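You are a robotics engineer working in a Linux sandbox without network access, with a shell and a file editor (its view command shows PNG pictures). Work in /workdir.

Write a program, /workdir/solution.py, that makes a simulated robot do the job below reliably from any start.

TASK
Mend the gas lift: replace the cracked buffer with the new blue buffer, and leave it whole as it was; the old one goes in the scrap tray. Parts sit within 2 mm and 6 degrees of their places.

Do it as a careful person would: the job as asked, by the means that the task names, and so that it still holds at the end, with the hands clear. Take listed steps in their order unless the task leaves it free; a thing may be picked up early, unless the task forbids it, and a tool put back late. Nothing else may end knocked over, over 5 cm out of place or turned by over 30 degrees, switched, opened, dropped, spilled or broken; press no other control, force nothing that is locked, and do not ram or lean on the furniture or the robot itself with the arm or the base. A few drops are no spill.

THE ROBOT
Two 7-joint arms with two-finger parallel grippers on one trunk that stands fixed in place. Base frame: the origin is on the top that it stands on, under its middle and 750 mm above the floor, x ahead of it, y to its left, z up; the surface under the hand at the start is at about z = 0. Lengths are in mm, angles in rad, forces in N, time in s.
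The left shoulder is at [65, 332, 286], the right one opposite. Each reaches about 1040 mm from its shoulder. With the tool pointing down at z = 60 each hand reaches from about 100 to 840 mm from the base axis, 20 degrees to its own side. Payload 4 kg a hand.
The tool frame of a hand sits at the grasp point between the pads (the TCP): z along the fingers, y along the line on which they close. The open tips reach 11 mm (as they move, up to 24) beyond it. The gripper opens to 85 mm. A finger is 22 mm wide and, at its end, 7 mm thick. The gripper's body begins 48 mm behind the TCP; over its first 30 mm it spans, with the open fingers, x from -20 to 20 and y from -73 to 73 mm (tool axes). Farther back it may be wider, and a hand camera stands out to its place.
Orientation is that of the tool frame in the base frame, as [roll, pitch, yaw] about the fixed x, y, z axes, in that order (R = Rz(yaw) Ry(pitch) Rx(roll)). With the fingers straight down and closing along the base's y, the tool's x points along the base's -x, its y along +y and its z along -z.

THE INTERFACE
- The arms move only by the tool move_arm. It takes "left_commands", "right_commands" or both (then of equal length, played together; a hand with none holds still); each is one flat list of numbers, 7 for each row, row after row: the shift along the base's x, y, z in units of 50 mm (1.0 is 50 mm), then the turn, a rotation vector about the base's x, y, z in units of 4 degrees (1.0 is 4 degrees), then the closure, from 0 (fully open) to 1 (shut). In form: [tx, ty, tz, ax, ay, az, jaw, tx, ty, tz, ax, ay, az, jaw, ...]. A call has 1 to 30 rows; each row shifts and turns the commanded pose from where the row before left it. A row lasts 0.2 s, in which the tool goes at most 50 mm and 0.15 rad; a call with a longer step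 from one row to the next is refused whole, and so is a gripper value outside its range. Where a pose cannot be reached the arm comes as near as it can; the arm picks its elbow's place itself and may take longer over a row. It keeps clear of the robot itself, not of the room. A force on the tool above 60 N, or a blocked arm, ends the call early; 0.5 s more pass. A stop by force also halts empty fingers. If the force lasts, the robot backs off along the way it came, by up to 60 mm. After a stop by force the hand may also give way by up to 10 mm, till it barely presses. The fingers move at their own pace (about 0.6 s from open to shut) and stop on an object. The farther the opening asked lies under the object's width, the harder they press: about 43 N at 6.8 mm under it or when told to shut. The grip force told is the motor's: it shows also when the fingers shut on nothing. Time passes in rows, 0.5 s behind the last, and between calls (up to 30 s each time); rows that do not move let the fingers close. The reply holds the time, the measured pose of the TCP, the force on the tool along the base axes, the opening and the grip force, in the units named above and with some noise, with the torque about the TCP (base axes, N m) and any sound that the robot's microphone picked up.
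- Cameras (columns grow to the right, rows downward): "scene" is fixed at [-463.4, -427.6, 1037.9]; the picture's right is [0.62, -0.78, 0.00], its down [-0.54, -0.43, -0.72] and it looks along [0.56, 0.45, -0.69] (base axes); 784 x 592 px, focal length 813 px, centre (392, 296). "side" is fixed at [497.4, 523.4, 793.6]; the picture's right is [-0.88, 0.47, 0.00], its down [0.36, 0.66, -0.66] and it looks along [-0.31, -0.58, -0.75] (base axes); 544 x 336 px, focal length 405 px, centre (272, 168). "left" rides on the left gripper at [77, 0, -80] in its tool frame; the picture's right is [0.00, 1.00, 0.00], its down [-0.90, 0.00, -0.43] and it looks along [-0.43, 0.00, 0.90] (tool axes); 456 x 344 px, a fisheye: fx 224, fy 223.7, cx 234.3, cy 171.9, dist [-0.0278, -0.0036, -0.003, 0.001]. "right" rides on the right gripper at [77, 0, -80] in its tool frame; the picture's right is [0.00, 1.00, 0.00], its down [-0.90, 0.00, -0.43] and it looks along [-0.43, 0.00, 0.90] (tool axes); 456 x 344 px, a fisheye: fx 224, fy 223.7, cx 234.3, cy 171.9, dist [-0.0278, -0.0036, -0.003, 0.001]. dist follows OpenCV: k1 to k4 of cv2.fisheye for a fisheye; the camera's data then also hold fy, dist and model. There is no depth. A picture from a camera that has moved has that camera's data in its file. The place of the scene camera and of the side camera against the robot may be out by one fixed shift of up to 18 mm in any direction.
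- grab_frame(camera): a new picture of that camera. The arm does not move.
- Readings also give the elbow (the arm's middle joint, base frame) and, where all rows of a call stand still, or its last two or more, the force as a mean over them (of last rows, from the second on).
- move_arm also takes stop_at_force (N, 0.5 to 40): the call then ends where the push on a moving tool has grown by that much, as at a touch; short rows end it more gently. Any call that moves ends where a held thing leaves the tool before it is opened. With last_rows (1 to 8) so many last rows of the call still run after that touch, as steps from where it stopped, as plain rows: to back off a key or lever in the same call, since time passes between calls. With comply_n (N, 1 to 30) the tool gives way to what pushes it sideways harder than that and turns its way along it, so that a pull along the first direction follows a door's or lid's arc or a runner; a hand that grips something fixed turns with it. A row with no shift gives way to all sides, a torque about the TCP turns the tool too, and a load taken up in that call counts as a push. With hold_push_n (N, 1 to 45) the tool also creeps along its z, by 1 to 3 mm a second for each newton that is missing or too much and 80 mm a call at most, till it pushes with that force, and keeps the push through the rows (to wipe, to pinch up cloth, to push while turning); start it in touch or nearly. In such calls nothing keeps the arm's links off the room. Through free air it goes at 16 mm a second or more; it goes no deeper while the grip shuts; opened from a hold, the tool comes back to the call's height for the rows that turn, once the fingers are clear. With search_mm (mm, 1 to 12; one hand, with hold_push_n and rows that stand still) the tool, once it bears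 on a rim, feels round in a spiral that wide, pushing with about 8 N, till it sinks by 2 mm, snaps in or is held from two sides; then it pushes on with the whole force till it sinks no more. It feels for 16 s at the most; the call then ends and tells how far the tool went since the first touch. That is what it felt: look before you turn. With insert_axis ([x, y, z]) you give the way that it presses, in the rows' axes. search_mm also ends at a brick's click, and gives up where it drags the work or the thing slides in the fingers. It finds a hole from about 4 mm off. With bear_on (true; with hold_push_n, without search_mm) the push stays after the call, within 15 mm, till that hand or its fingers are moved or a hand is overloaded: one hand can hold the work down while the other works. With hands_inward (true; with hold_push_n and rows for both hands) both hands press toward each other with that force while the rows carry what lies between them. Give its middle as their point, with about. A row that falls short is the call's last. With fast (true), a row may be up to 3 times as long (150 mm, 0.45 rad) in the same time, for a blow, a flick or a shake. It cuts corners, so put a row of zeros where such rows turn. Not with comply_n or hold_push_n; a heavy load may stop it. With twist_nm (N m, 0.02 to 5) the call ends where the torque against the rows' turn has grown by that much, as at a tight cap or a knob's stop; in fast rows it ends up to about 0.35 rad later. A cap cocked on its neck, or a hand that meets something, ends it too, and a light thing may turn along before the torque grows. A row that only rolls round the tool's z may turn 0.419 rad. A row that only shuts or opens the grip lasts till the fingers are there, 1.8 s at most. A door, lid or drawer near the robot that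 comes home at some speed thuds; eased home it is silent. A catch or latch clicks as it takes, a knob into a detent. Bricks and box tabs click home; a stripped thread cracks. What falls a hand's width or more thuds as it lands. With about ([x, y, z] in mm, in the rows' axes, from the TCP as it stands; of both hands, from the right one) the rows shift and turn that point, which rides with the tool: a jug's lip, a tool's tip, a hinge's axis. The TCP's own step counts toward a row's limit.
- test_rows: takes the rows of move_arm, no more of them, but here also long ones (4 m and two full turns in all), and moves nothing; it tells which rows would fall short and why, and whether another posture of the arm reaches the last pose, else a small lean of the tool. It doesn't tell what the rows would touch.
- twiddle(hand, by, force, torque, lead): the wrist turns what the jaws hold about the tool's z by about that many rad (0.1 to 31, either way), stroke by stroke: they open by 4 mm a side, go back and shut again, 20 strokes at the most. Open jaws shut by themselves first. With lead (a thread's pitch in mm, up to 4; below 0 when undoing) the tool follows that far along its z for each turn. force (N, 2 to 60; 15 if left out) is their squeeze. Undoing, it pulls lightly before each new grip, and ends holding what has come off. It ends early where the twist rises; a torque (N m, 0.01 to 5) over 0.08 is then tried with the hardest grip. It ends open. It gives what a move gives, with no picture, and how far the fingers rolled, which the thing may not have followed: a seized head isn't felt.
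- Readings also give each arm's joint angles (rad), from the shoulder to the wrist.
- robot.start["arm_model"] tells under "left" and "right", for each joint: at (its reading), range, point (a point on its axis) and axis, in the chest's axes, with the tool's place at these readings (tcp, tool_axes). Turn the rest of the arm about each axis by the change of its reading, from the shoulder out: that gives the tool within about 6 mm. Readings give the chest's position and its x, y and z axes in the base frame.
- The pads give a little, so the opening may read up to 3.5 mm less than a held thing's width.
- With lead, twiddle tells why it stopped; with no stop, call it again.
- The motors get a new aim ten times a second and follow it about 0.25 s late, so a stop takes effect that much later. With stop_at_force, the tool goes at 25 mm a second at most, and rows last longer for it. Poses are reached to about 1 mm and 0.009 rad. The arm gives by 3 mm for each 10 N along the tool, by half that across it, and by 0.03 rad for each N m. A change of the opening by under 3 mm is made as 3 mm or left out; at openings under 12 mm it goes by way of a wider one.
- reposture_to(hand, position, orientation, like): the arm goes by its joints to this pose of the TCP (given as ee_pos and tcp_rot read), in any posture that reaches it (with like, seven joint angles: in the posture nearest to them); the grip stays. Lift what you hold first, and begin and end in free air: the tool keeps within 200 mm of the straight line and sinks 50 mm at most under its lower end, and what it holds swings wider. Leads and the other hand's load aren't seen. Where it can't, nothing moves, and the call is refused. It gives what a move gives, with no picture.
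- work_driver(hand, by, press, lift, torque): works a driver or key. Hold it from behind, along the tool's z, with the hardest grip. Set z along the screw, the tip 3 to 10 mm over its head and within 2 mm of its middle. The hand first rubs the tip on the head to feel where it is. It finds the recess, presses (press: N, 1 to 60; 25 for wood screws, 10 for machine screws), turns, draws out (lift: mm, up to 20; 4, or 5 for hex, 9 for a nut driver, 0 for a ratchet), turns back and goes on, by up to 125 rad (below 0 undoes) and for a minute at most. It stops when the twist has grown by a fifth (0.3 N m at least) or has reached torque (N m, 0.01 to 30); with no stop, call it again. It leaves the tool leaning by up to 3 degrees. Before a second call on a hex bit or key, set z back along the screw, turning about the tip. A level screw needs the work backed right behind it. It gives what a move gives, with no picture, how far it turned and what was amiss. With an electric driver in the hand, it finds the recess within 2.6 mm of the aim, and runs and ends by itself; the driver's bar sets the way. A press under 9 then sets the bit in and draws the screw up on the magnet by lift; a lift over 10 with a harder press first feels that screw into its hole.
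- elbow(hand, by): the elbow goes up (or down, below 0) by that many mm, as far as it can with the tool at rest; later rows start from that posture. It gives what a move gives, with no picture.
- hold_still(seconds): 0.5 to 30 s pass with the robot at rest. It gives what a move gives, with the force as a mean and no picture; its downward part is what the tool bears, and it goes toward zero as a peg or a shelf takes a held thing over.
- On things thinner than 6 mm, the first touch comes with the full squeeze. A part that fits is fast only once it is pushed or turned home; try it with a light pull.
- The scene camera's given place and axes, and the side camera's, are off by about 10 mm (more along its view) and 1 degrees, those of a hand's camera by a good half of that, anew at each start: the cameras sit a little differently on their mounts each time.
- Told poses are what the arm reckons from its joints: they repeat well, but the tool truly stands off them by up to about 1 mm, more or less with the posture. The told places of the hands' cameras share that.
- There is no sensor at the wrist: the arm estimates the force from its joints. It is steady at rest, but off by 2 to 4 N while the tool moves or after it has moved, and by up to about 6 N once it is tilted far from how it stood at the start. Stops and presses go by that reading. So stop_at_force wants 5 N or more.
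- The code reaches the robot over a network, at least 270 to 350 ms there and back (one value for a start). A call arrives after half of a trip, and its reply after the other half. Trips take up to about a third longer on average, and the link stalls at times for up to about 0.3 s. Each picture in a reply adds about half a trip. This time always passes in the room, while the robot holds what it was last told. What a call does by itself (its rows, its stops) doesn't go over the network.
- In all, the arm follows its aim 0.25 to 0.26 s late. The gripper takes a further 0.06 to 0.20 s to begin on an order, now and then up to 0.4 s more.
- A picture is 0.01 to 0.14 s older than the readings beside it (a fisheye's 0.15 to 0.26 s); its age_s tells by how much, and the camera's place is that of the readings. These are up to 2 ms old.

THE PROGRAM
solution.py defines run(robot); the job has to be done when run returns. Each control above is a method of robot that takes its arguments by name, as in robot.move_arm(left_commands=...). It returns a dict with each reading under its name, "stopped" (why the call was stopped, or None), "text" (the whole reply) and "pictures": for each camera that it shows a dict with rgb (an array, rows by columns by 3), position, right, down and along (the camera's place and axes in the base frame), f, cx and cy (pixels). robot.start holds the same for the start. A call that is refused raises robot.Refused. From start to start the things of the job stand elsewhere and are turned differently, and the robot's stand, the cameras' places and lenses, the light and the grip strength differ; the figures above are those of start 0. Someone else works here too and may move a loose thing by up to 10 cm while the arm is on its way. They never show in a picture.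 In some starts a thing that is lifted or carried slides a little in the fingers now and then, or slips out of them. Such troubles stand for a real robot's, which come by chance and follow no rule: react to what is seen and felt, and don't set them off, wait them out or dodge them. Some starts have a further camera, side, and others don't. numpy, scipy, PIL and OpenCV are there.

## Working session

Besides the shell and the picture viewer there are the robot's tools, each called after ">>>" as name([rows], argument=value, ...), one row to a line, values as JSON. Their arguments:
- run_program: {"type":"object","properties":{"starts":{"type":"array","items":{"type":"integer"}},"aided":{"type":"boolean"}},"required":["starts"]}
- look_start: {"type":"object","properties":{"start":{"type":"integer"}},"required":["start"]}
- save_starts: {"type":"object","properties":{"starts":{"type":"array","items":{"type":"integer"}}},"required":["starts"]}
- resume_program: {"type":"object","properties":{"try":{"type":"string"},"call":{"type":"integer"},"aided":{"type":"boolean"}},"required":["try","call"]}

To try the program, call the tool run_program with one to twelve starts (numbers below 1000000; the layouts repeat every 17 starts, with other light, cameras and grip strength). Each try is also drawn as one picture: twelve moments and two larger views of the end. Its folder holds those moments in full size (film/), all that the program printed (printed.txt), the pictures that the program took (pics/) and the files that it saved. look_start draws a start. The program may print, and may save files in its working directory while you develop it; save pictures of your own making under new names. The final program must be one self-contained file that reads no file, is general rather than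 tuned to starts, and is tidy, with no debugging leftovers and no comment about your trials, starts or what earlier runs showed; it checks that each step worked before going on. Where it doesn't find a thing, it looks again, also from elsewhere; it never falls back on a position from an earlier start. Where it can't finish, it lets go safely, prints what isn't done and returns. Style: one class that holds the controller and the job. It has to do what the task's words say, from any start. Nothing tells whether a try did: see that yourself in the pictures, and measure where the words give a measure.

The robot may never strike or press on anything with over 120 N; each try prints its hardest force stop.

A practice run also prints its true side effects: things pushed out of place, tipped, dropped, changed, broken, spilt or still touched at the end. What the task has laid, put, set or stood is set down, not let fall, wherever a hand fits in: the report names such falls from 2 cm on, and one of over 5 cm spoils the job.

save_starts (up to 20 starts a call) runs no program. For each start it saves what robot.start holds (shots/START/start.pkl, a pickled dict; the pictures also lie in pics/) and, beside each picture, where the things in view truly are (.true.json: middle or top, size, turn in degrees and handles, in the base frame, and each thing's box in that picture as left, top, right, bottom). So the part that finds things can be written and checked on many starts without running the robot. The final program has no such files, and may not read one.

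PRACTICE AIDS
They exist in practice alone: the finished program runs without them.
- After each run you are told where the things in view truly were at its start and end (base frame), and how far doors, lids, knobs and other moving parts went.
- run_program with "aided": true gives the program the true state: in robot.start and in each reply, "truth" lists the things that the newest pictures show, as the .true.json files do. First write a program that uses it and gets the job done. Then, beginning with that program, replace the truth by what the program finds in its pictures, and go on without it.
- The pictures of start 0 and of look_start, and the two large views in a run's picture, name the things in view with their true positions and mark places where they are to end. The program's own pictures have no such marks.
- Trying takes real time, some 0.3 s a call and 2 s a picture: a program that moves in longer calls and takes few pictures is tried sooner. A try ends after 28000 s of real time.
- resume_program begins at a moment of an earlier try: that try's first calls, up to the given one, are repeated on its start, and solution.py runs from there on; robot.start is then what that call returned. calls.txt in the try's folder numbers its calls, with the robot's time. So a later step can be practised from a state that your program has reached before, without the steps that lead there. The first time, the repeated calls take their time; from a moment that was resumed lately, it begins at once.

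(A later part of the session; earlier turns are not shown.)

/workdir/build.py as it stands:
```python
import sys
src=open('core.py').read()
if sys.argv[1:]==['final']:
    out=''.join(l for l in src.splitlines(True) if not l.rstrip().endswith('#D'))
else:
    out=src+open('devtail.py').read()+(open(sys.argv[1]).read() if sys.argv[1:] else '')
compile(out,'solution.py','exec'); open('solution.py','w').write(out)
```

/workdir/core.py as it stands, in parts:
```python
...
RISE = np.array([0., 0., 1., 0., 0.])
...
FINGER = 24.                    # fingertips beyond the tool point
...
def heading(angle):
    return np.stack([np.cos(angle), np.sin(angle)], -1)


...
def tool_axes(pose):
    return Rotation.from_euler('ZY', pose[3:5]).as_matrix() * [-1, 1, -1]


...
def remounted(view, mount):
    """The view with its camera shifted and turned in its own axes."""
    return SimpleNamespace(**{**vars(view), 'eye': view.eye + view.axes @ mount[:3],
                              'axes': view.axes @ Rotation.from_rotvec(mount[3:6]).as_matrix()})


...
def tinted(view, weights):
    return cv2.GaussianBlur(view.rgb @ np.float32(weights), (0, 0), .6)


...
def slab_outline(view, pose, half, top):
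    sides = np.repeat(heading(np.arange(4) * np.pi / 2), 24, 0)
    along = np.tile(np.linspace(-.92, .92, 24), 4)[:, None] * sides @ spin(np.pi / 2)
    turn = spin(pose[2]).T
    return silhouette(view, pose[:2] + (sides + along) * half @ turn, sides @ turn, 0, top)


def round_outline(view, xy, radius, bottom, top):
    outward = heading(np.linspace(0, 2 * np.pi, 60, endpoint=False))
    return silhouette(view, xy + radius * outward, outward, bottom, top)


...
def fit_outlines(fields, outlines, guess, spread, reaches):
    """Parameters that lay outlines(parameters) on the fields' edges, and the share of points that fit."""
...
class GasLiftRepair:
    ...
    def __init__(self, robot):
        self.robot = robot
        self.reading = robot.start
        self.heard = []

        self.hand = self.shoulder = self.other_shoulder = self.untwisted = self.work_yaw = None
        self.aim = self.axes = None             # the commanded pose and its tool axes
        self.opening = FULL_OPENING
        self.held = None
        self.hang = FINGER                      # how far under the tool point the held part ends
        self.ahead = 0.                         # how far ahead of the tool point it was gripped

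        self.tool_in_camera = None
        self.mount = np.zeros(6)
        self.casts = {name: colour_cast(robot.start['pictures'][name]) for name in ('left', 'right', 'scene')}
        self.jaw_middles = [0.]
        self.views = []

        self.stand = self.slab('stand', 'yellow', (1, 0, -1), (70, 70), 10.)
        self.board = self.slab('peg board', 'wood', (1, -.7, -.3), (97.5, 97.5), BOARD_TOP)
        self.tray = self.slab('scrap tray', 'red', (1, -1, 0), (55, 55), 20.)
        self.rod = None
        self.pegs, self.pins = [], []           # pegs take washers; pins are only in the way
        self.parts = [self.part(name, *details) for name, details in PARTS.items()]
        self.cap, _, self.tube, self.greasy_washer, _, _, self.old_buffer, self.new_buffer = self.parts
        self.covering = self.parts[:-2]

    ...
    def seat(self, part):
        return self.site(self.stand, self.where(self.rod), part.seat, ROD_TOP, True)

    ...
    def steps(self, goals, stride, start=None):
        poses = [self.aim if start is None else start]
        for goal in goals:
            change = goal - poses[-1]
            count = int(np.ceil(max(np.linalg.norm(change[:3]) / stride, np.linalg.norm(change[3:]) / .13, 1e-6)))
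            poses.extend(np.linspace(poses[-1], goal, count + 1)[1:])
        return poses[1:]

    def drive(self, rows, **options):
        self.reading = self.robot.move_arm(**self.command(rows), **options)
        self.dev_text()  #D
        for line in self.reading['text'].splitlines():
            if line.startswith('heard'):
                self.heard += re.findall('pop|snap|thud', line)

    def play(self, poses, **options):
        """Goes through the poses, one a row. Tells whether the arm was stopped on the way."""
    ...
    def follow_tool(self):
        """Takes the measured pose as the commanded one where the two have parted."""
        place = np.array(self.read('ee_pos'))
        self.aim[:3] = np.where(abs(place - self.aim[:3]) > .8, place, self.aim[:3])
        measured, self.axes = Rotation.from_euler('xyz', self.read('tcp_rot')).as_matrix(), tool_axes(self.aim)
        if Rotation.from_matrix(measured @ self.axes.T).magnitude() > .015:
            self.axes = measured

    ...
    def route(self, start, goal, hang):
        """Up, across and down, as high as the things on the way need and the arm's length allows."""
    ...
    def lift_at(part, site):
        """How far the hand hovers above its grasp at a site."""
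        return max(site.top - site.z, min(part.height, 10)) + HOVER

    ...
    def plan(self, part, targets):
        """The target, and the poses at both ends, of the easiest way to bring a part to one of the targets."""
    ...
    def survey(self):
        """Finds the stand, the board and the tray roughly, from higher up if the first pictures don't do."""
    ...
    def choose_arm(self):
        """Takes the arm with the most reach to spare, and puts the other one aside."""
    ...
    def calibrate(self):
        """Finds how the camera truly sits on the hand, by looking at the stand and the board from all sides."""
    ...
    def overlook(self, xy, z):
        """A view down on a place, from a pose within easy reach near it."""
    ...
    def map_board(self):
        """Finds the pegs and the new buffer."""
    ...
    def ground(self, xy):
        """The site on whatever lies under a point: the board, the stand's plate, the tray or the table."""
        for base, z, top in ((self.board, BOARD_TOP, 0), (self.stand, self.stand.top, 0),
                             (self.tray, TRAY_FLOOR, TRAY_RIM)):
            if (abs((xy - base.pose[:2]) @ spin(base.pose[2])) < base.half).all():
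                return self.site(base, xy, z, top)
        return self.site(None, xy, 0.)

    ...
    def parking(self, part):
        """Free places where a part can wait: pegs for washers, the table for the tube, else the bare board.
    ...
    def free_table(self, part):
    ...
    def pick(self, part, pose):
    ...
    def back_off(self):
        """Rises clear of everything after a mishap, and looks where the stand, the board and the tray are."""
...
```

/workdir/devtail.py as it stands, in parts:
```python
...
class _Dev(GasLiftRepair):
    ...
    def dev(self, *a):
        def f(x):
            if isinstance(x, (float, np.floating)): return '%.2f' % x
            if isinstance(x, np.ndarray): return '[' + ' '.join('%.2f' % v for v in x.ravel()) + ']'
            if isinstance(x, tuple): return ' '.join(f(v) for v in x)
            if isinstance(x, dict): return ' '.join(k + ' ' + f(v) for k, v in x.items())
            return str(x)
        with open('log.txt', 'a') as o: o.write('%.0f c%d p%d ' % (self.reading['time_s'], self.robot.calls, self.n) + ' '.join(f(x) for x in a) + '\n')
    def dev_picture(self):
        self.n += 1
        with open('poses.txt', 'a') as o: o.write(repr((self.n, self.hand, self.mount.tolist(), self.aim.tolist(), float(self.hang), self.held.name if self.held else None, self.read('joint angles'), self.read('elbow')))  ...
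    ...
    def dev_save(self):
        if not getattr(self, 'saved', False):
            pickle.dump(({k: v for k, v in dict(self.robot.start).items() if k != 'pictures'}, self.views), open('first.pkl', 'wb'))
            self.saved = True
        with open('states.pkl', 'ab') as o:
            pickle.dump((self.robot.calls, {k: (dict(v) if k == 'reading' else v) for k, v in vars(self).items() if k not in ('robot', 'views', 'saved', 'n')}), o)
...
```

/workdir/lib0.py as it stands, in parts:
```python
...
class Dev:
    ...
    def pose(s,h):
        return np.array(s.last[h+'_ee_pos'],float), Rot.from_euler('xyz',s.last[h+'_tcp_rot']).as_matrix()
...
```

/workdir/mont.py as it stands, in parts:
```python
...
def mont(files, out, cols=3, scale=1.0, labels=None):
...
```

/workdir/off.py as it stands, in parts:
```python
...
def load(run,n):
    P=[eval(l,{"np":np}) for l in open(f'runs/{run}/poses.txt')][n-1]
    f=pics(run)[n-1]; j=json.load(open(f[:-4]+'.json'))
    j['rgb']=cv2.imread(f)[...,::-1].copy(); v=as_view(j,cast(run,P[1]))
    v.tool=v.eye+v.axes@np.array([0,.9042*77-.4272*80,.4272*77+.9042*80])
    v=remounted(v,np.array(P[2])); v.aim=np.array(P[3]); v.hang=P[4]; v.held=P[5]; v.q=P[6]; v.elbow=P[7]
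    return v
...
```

>>> resume_program(try="029_start23", call=142, aided=true)

```text
start 23: the program ran to its end; ended at 506 s after 122 calls; force stops 0; side effects: none; picture: runs/032_start23/film.png
truly, at the start (base frame, mm): gas lift stand middle [320.0, 109.0, 105.0], turned -78.0 degrees; blue buffer middle [258.0, -165.0, 18.0], turned 129.0 degrees; outer tube middle [320.0, 109.0, 130.0], turned -78.0 degrees; thrust washer middle [320.0, 109.0, 197.0], turned -78.0 degrees; retaining cap middle [320.0, 109.0, 206.0], turned -78.0 degrees; scrap top [227.0, 292.0, 4.0], turned -75.0 degrees; gas lift leaflet middle [575.0, 65.0, 133.0], turned -86.0 degrees; peg board middle [315.0, -89.0, 13.0], turned -92.0 degrees; scrap tray middle [227.0, 292.0, 15.0], turned -75.0 degrees
truly, at the end (base frame, mm): gas lift stand middle [320.0, 109.0, 105.0], turned -78.0 degrees; blue buffer middle [253.0, -157.0, 20.0], turned 156.0 degrees; thrust washer middle [319.0, 19.0, 1.0], turned 133.0 degrees; ball bearing middle [291.0, 64.0, 17.0], turned 96.0 degrees; thrust washer middle [375.0, -92.0, 19.0], turned -81.0 degrees; outer tube middle [119.0, 38.0, 25.0], turned -25.0 degrees; thrust washer middle [316.0, 22.0, 3.0], turned 124.0 degrees; retaining cap middle [352.0, -48.0, 16.0], turned -89.0 degrees; cracked buffer middle [321.0, 109.0, 171.0], turned -89.0 degrees; scrap top [227.0, 292.0, 4.0], turned -75.0 degrees; gas lift leaflet middle [575.0, 65.0, 133.0], turned -86.0 degrees; peg board middle [315.0, -90.0, 13.0], turned -92.0 degrees
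0.8650929817324606
029_start23
{'name': 'blue buffer', 'centre': [253.0, -157.0, 20.0], 'size': [22.0, 22.0, 18.0], 'yaw': 156.0, 'tilt': 90, 'foot_top_z': [4.0, 35.0]}
{'name': 'thrust washer', 'centre': [319.0, 19.0, 1.0], 'size': [26.0, 26.0, 2.0], 'yaw': 133.0, 'tilt': 180, 'foot_top_z': [0.0, 2.0]}
{'name': 'ball bearing', 'centre': [291.0, 64.0, 17.0], 'size': [22.0, 22.0, 6.0], 'yaw': 96.0, 'tilt': 180, 'foot_top_z': [14.0, 20.0]}
{'name': 'thrust washer', 'centre': [375.0, -92.0, 19.0], 'size': [26.0, 26.0, 2.0], 'yaw': -81.0, 'tilt': 0, 'foot_top_z': [18.0, 20.0]}
{'name': 'outer tube', 'centre': [119.0, 38.0, 25.0], 'size': [50.0, 50.0, 131.0], 'yaw': -25.0, 'tilt': 90, 'foot_top_z': [-9.0, 59.0]}
{'name': 'thrust washer', 'centre': [316.0, 22.0, 3.0], 'size': [26.0, 26.0, 2.0], 'yaw': 124.0, 'tilt': 180, 'foot_top_z': [2.0, 4.0]}
{'name': 'retaining cap', 'centre': [352.0, -48.0, 16.0], 'size': [20.0, 20.0, 14.0], 'yaw': -89.0, 'tilt': 0, 'foot_top_z': [9.0, 23.0]}
{'name': 'cracked buffer', 'centre': [321.0, 109.0, 171.0], 'size': [22.0, 22.0, 18.0], 'yaw': -89.0, 'tilt': 0, 'foot_top_z': [162.0, 180.0]}
state 264
```

```bash
cd /workdir && cat mont.py; ls runs/032_start23 runs/032_start23/pics | head -80; cat runs/032_start23/log.txt | cut -c1-170 | head -70
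```

```text
import sys, cv2, numpy as np
def mont(files, out, cols=3, scale=1.0, labels=None):
    ims=[cv2.imread(f) if isinstance(f,str) else f for f in files]
    ims=[cv2.resize(i,None,fx=scale,fy=scale,interpolation=cv2.INTER_CUBIC if scale>1 else cv2.INTER_AREA) for i in ims]
    h=max(i.shape[0] for i in ims); w=max(i.shape[1] for i in ims)
    rows=(len(ims)+cols-1)//cols
    M=np.zeros((rows*h,cols*w,3),np.uint8)
    for k,i in enumerate(ims):
        r,c=divmod(k,cols)
        M[r*h:r*h+i.shape[0],c*w:c*w+i.shape[1]]=i
        l=labels[k] if labels else (files[k][-28:] if isinstance(files[k],str) else str(k))
        cv2.putText(M,l,(c*w+3,r*h+14),0,0.45,(0,255,255),1)
    cv2.imwrite(out,M)
if __name__=='__main__':
    mont(sys.argv[4:],sys.argv[1],int(sys.argv[2]),float(sys.argv[3]))
runs/032_start23:
calls.txt
film
film.png
first.pkl
log.txt
pics
poses.txt
printed.txt
solution.py
states.pkl
truth.json

runs/032_start23/pics:
176_right.json
176_right.png
180_right.json
180_right.png
193_right.json
193_right.png
205_right.json
205_right.png
217_right.json
217_right.png
229_right.json
229_right.png
242_right.json
242_right.png
254_right.json
254_right.png
266_right.json
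266_right.png
267_right.json
267_right.png
271_right.json
271_right.png
272_right.json
272_right.png
276_right.json
276_right.png
277_right.json
277_right.png
281_right.json
281_right.png
282_right.json
282_right.png
286_right.json
286_right.png
287_right.json
287_right.png
292_right.json
292_right.png
293_right.json
293_right.png
297_right.json
297_right.png
298_right.json
298_right.png
302_right.json
302_right.png
303_right.json
303_right.png
307_right.json
307_right.png
308_right.json
308_right.png
277 c143 p0 plan cracked buffer 0.84 [321.23 108.60 190.76 -0.20 0.07] [235.32 287.73 32.76 -0.20 0.07]
284 c146 p1 track stand [-0.07 0.26 -0.00] 0.93
284 c146 p1 sight cracked buffer seat [-0.55 -0.55] 0.28 0.98
295 c149 p1 grip cracked buffer 21.60 27.70 [-1.8, 2.1, 0.8] [0.14 -0.06 -0.46]
297 c150 p1 lifted [-2.1, 0.0, 1.0] [0.24 -0.16 -0.26]
302 c154 p1 plan new buffer 0.00 [257.77 -165.92 37.00 -0.20 0.00] [319.83 109.12 190.00 -0.20 0.00]
312 c157 p2 track peg board [0.30 -0.20 -0.00] 0.82
312 c157 p2 sight new buffer 9.00 [-0.55 0.95] 0.58 1.00
320 c160 p2 grip new buffer 19.60 20.80 [-0.8, 0.5, 2.9] [0.23 -0.77 0.00]
322 c161 p2 lifted [0.6, 0.5, -0.4] [0.23 -0.47 -0.80]
327 c163 p2 TEXT heard: thud
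327 c165 p2 plan cap 0.10 [378.04 -163.20 35.50 -0.41 0.00] [319.83 109.12 225.50 -0.20 0.00]
336 c168 p3 track peg board [-1.33 -0.21 -0.00] 0.97
336 c168 p3 sight cap 9.00 [0.00 0.40] 0.54 0.99
344 c171 p3 grip cap 20.00 28.00 [-1.9, 0.0, 0.1] [1.03 -0.15 0.10]
348 c172 p3 lifted [-0.8, 0.7, 0.6] [0.13 -0.55 -0.40]
354 c174 p3 TEXT heard: thud
354 c176 p3 plan bearing 0.00 [256.47 -17.44 34.50 -0.20 0.00] [319.83 109.12 207.50 -0.20 0.00]
363 c179 p4 track peg board [1.49 1.10 -0.00] 0.59
363 c179 p4 sight bearing 9.00 [0.00 -0.20] 0.43 0.86
370 c182 p4 grip bearing 21.20 24.00 [-1.1, 1.9, 0.1] [-0.09 -0.18 0.10]
373 c183 p4 lifted [-1.5, 2.2, -1.4] [0.11 -0.48 0.10]
378 c185 p4 TEXT heard: thud
378 c187 p4 plan lower washer 0.00 [308.38 -149.39 37.50 -0.20 0.00] [319.83 109.12 199.50 -0.20 0.00]
388 c190 p5 track peg board [-0.64 -0.70 0.00] 0.84
388 c190 p5 sight lower washer 18.00 [0.20 -0.15] 0.33 1.00
396 c193 p5 grip lower washer 25.20 23.30 [-1.6, 2.5, 0.5] [-0.77 0.25 -0.30]
399 c194 p5 lifted [-0.2, 0.3, -2.0] [-0.37 -0.05 -0.20]
405 c196 p5 TEXT heard: thud
405 c198 p5 plan top washer 0.00 [313.42 -29.79 38.50 -0.20 0.00] [319.83 109.12 216.50 -0.20 0.00]
414 c201 p6 track peg board [0.43 0.78 -0.00] 0.71
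414 c201 p6 sight top washer 18.00 [-1.70 -0.20] 0.32 1.00
422 c204 p6 grip top washer 25.20 26.20 [-1.6, 0.5, 0.6] [-0.12 0.10 -0.50]
424 c205 p6 lifted [-1.6, 1.3, 0.2] [-0.12 -0.30 -0.60]
429 c207 p6 TEXT heard: thud
429 c209 p6 plan tube 0.00 [161.31 127.73 127.00 -0.20 0.00] [319.83 109.12 192.00 -0.20 0.00]
438 c212 p7 sight tube 0.00 [-0.35 0.20] 0.50 1.00
446 c215 p7 grip tube 49.70 26.30 [-1.2, 1.7, -0.1] [0.24 -0.13 0.40]
448 c216 p7 lifted [-1.4, 2.6, -4.8] [0.24 0.47 0.00]
453 c218 p7 TEXT heard: thud, thud
```

View /workdir/runs/032_start23/film.png

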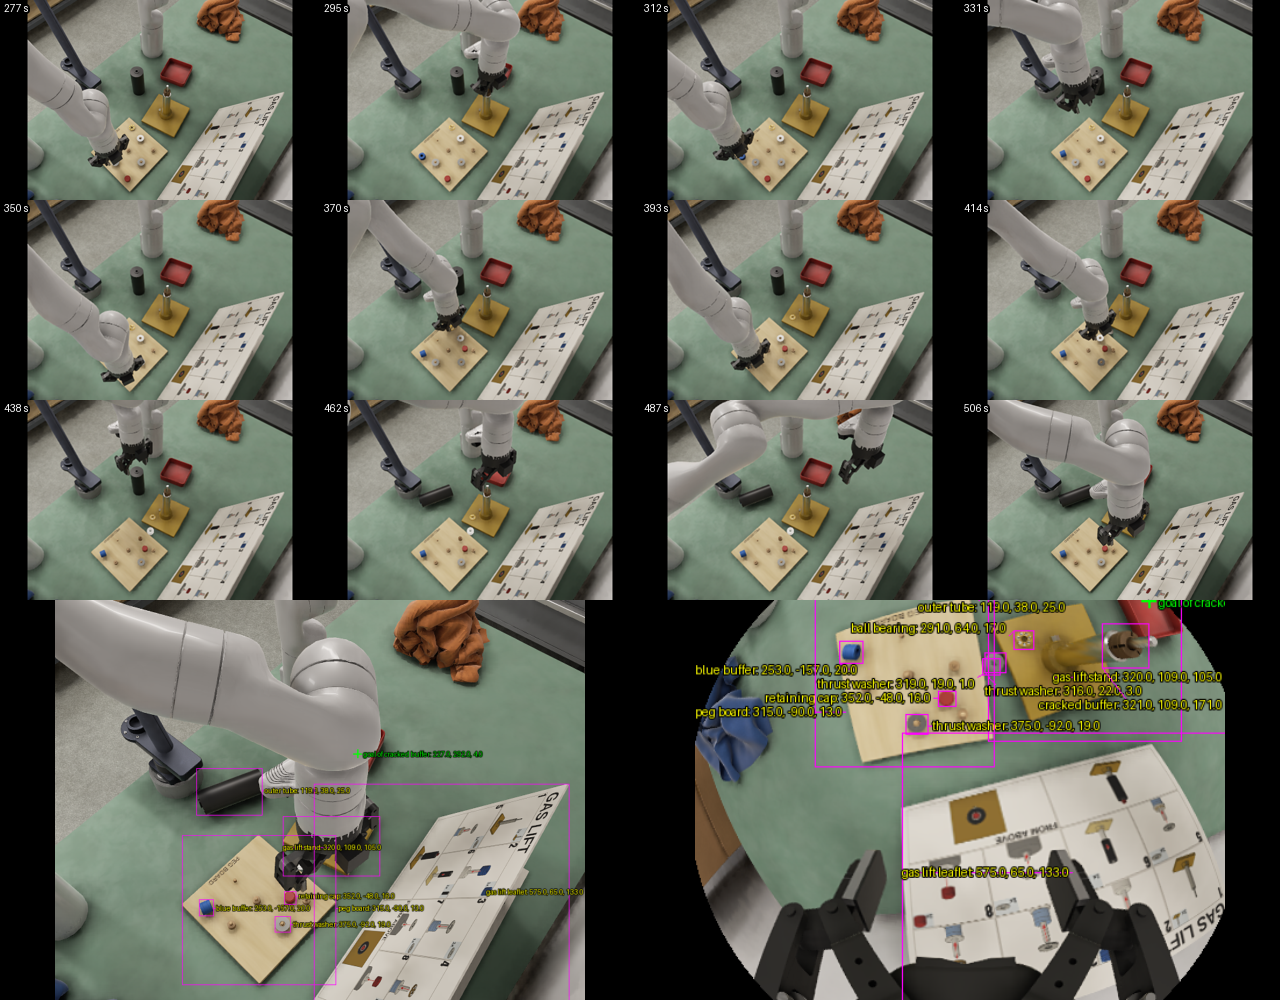

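```bash
cd /workdir && python3 mont.py v/a.png 3 1.0 runs/032_start23/pics/{267,272,277,282,293,308}_right.png; grep -H -E "slipped|left the tool" runs/02[6-9]*/log.txt runs/030*/log.txt | cut -c1-170
```

```text
runs/026_start0/log.txt:214 p21 TEXT stopped in row 12 (right hand): the held thing left the tool; the commanded pose is now the measured one
runs/026_start0/log.txt:214 p21 MISHAP the upper washer slipped out of the fingers 22.80 [314.20 96.40 260.30 -0.30 0.15]
runs/026_start1/log.txt:208 p21 TEXT stopped in row 3 (left hand): the held thing left the tool; the commanded pose is now the measured one
runs/026_start1/log.txt:208 p21 MISHAP the upper washer slipped out of the fingers 22.00 [161.20 -103.80 27.30 -0.21 0.15]
runs/026_start12/log.txt:266 p31 TEXT stopped in row 5 (right hand): the held thing left the tool; the commanded pose is now the measured one
runs/026_start12/log.txt:266 p31 MISHAP the upper washer slipped out of the fingers 22.70 [338.06 -613.20 30.40 0.90 0.15]
runs/026_start12/log.txt:313 p38 TEXT stopped in row 5 (right hand): the held thing left the tool; the commanded pose is now the measured one
runs/026_start12/log.txt:313 p38 MISHAP the upper washer slipped out of the fingers 22.40 [339.76 -614.74 29.50 0.90 0.15]
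runs/026_start12/log.txt:338 p42 TEXT stopped in row 3 (right hand): the held thing left the tool; the commanded pose is now the measured one
runs/026_start12/log.txt:338 p42 MISHAP the upper washer slipped out of the fingers 20.70 [340.91 -615.99 27.20 0.90 0.15]
runs/026_start13/log.txt:339 p42 TEXT stopped in row 23 (left hand): the held thing left the tool; the commanded pose is now the measured one
runs/026_start13/log.txt:339 p42 MISHAP the upper washer slipped out of the fingers 20.50 [272.10 127.29 127.70 -2.40 0.15]
runs/026_start15/log.txt:224 p21 TEXT stopped in row 22 (right hand): the held thing left the tool; the commanded pose is now the measured one
runs/026_start15/log.txt:224 p21 MISHAP the upper washer slipped out of the fingers 22.40 [352.10 -142.25 167.80 -0.30 0.15]
runs/026_start5/log.txt:224 p21 TEXT stopped in row 6 (right hand): the held thing left the tool; the commanded pose is now the measured one
runs/026_start5/log.txt:251 p25 TEXT stopped in row 5 (right hand): the held thing left the tool; the commanded pose is now the measured one
runs/026_start5/log.txt:251 p25 MISHAP the upper washer slipped out of the fingers 20.40 [354.13 120.86 30.00 -0.20 0.15]
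runs/026_start5/log.txt:277 p29 TEXT stopped in row 6 (right hand): the held thing left the tool; the commanded pose is now the measured one
runs/026_start5/log.txt:277 p29 MISHAP the upper washer slipped out of the fingers 20.40 [353.90 122.81 33.30 -0.20 0.15]
runs/026_start5/log.txt:304 p33 TEXT stopped in row 4 (right hand): the held thing left the tool; the commanded pose is now the measured one
runs/026_start5/log.txt:304 p33 MISHAP the upper washer slipped out of the fingers 22.90 [354.33 126.47 28.50 -0.20 0.15]
runs/026_start8/log.txt:216 p21 TEXT stopped in row 5 (right hand): the held thing left the tool; the commanded pose is now the measured one
runs/026_start8/log.txt:216 p21 MISHAP the upper washer slipped out of the fingers 22.50 [182.10 130.60 29.40 -0.20 0.15]
runs/027_start4/log.txt:177 c96 p18 TEXT stopped in row 5 (right hand): the held thing left the tool; the commanded pose is now the measured one
runs/028_start19/log.txt:451 c225 p42 TEXT stopped in row 15 (left hand): the held thing left the tool; the commanded pose is now the measured one
runs/028_start19/log.txt:451 c225 p42 MISHAP the bearing slipped out of the fingers 14.80 [207.30 201.90 261.60 -2.30 0.00]
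runs/028_start20/log.txt:407 c204 p37 TEXT stopped in row 19 (left hand): the held thing left the tool; the commanded pose is now the measured one
runs/028_start20/log.txt:407 c204 p37 MISHAP the bearing slipped out of the fingers 14.40 [243.26 -92.10 262.70 0.00 0.00]
runs/028_start21/log.txt:334 c173 p31 TEXT stopped in row 11 (right hand): the held thing left the tool; the commanded pose is now the measured one
runs/028_start21/log.txt:334 c173 p31 MISHAP the new buffer slipped out of the fingers 15.20 [440.70 -322.70 265.50 1.57 0.00]
runs/028_start23/log.txt:260 c134 p25 TEXT stopped in row 8 (right hand): the held thing left the tool; the commanded pose is now the measured one
runs/028_start23/log.txt:260 c134 p25 MISHAP the lower washer slipped out of the fingers 19.60 [319.78 106.50 215.70 -0.20 0.00]
runs/030_start0/log.txt:74 c45 p9 TEXT stopped in row 14 (right hand): the held thing left the tool; the commanded pose is now the measured one
```

View /workdir/v/a.png

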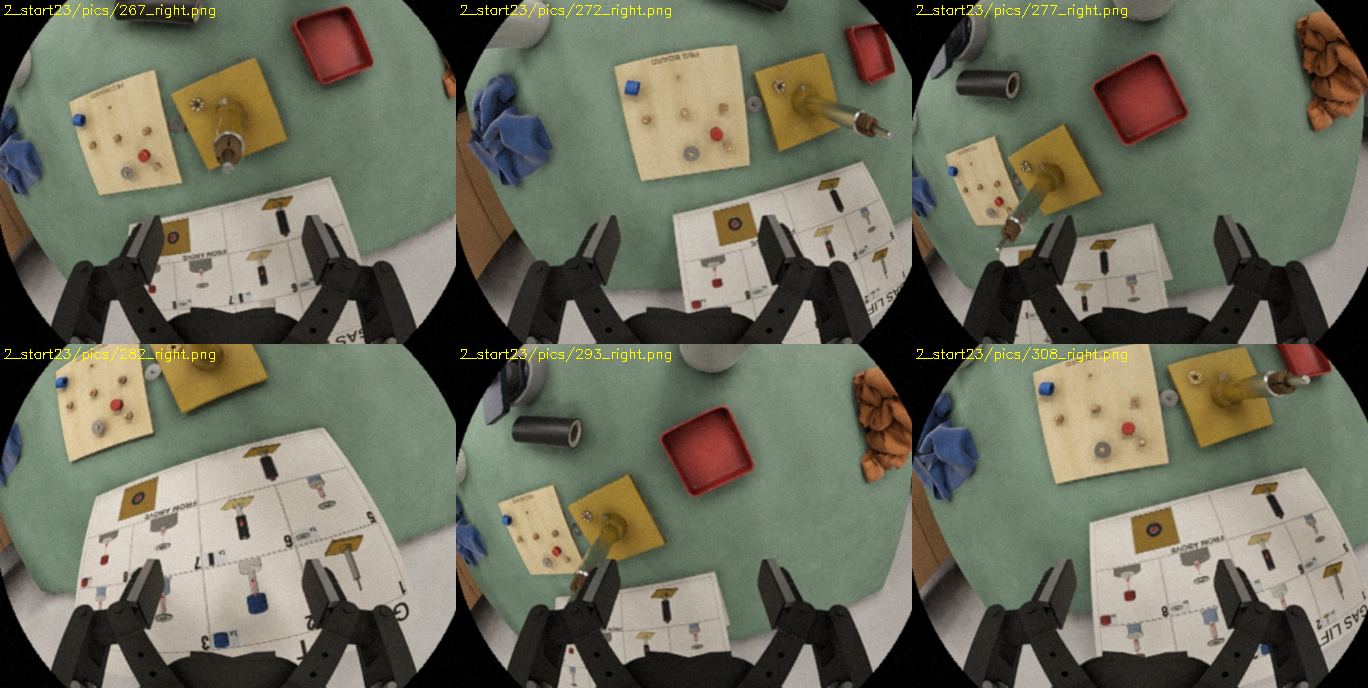

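```bash
cd /workdir && cat > t9.py <<'E'
import pickle, numpy as np
from core import *
np.set_printoptions(precision=2, suppress=True, linewidth=200)
for run in ('029_start23','029_start25','029_start29','030_start0','030_start1','030_start12'):
    start,views=pickle.load(open(f'runs/{run}/first.pkl','rb'))
    c,S=pickle.load(open(f'runs/{run}/states.pkl','rb'))
    st,bo=S['stand'],S['board']; views=views[:7]
    fields=[tinted(v,t) for v in views for t in (st.tint,bo.tint,(1,-1,0))]
    def outlines(x):
        L=[]
        for v in (remounted(v,x[:6]) for v in views):
            L+=[slab_outline(v,x[6:9],x[17:19],x[16]),slab_outline(v,x[9:12],x[12:14],9),round_outline(v,x[6:8]+x[14:16],10,199,212.5)]
        return L
    g=np.r_[np.zeros(6),st.pose,bo.pose,bo.half,0,0,10,70,70]
    x,sh=fit_outlines(fields,outlines,g,[6]*3+[.012]*3+[10,10,.1]*2+[3,3,1,1,5,3,3],(4,3,2,2))
    print(run,sh,x[:3],1000*x[3:6],x[12:],)
E
python3 t9.py; python3 - <<'E'
import cv2
from mont import mont
a=cv2.imread('/workdir/runs/032_start23/pics/267_right.png')[50:200,150:310]
b=cv2.imread('/workdir/runs/032_start23/pics/272_right.png')[40:190,270:430]
mont([a,b],'/workdir/v/a.png',2,4)
E
```

```text
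029_start23 0.9058956916099773 [ 0.02  0.14 -1.3 ] [-0.57  0.14 -0.29] [ 94.84 100.66   0.06  -0.06  11.8   70.24  70.12]
029_start25 0.9041950113378685 [ 0.    0.22 -1.27] [-0.49  0.03 -0.25] [100.89  95.12   0.01   0.35  12.03  70.14  70.15]
029_start29 0.9040680024286581 [-0.01  0.35 -1.1 ] [-0.16  0.23 -0.74] [100.72  94.72   0.24   0.25  11.6   70.16  70.16]
030_start0 0.8917233560090703 [-0.18  0.42 -1.17] [ 0.04  0.76 -0.97] [100.75  95.22  -0.07   0.24  11.39  70.32  70.32]
030_start1 0.938198553583169 [ 0.01  0.34 -1.12] [-0.22 -0.18  0.32] [100.46  94.88   0.19   0.58  11.83  70.14  70.2 ]
030_start12 0.9247448979591837 [-0.01  0.18 -0.77] [-0.13  0.07 -0.07] [100.46  94.64   0.12   0.28  11.25  70.18  70.2 ]
```

View /workdir/v/a.png

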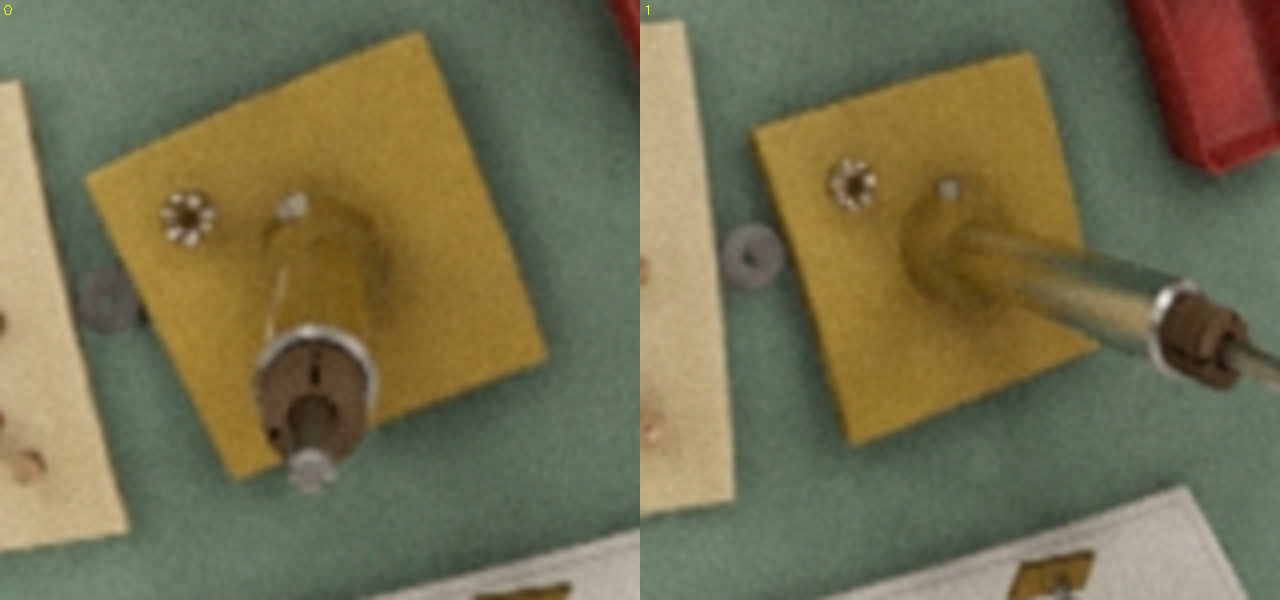

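```bash
cd /workdir && sed -i "s/self.stand = self.slab('stand', 'yellow', (1, 0, -1), (70, 70), 10.)/self.stand = self.slab('stand', 'yellow', (1, 0, -1), (70, 70), 12.)/" core.py && cat > p7.py <<'E'
import json
def drop(j,part,targets,frac):
    target,start,end=j.plan(part,targets); j.pick(part,start)
    way=j.steps(j.route(j.aim,end+j.lift_at(part,target)*RISE,j.hang),35)
    k=int(frac*len(way)); way=way[:k+4]
    if len(way)>30: j.play(way[:-30]); k-=len(way)-30; way=way[-30:]
    rows=j.rows(way)
    for r in rows[max(k-1,0):]: r[6]=1-(2*part.radius+12)/85
    j.held=None; j.hang=FINGER; j.opening=2*part.radius+12
    j.drive(rows); j.aim=way[-1].copy(); j.axes=tool_axes(j.aim); j.follow_tool(); j.robot.hold_still(seconds=2)
    j.dev('DROP',part.name,way[min(k+1,len(way)-1)])
    part.leads=[]
    j.back_off()
def run(robot):
    j=_Dev(robot); j.survey(); j.choose_arm(); j.calibrate(); j.map_board()
    rng=np.random.default_rng(int(abs(j.stand.pose[0])*1000))
    for part in j.parts:
        if part.site is None: continue
        try:
            targets=[j.ground(j.tray.pose[:2])] if part is j.old_buffer else [j.seat(part)] if part is j.new_buffer else j.free_table(part) if part is j.tube else j.parking(part)
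            drop(j,part,targets,rng.uniform(.1,.85))
        except (RuntimeError,robot.Refused) as e:
            j.dev('MISHAP',e); part.site=None; j.back_off()
    T=[]
    def snap(cam=None):
        r=j.robot.grab_frame(camera=cam or j.hand)
        for t in r.get('truth',[]):
            if any(n in t['name'] for n in ('washer','cap','buffer','tube','bearing')) and not any(u['name']==t['name'] and np.linalg.norm(np.array(u['centre'])-t['centre'])<1.5 for u in T): T.append(t)
    orig=j.look
    def look():
        r=j.robot.grab_frame(camera=j.hand); j.dev_picture()
        for t in r.get('truth',[]):
            if any(n in t['name'] for n in ('washer','cap','buffer','tube','bearing')) and not any(u['name']==t['name'] and np.linalg.norm(np.array(u['centre'])-t['centre'])<1.5 for u in T): T.append(t)
    j.look=look
    j.opening=85
    for xy in (j.stand.pose[:2],j.board.pose[:2],j.tray.pose[:2],*(j.stand.pose[:2]+170*heading(np.arange(6)*np.pi/3))):
        try: j.overlook(xy,280); j.dev('FAR',xy)
        except RuntimeError: pass
    for t in list(T):
        c=np.array(t['centre'])
        if c[2]>150 or c[2]<-5 or 'washer' in t['name'] and t['tilt'] in (0,180) and rng.random()<.5: continue
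        for s in (-1,1):
            try: j.overlook(c[:2]+55*s*heading(j.work_yaw+np.pi/2),175 if 'tube' in t['name'] else 100); j.dev('NEAR',t['name'],c)
            except RuntimeError: j.dev('NONEAR',t['name'],c)
    json.dump(T,open('truth.json','w'))
    del j.look
    j.back_off(); j.dev_save(); j.dev('STATE')
E
python3 build.py p7.py
```

```text
(no output)
```

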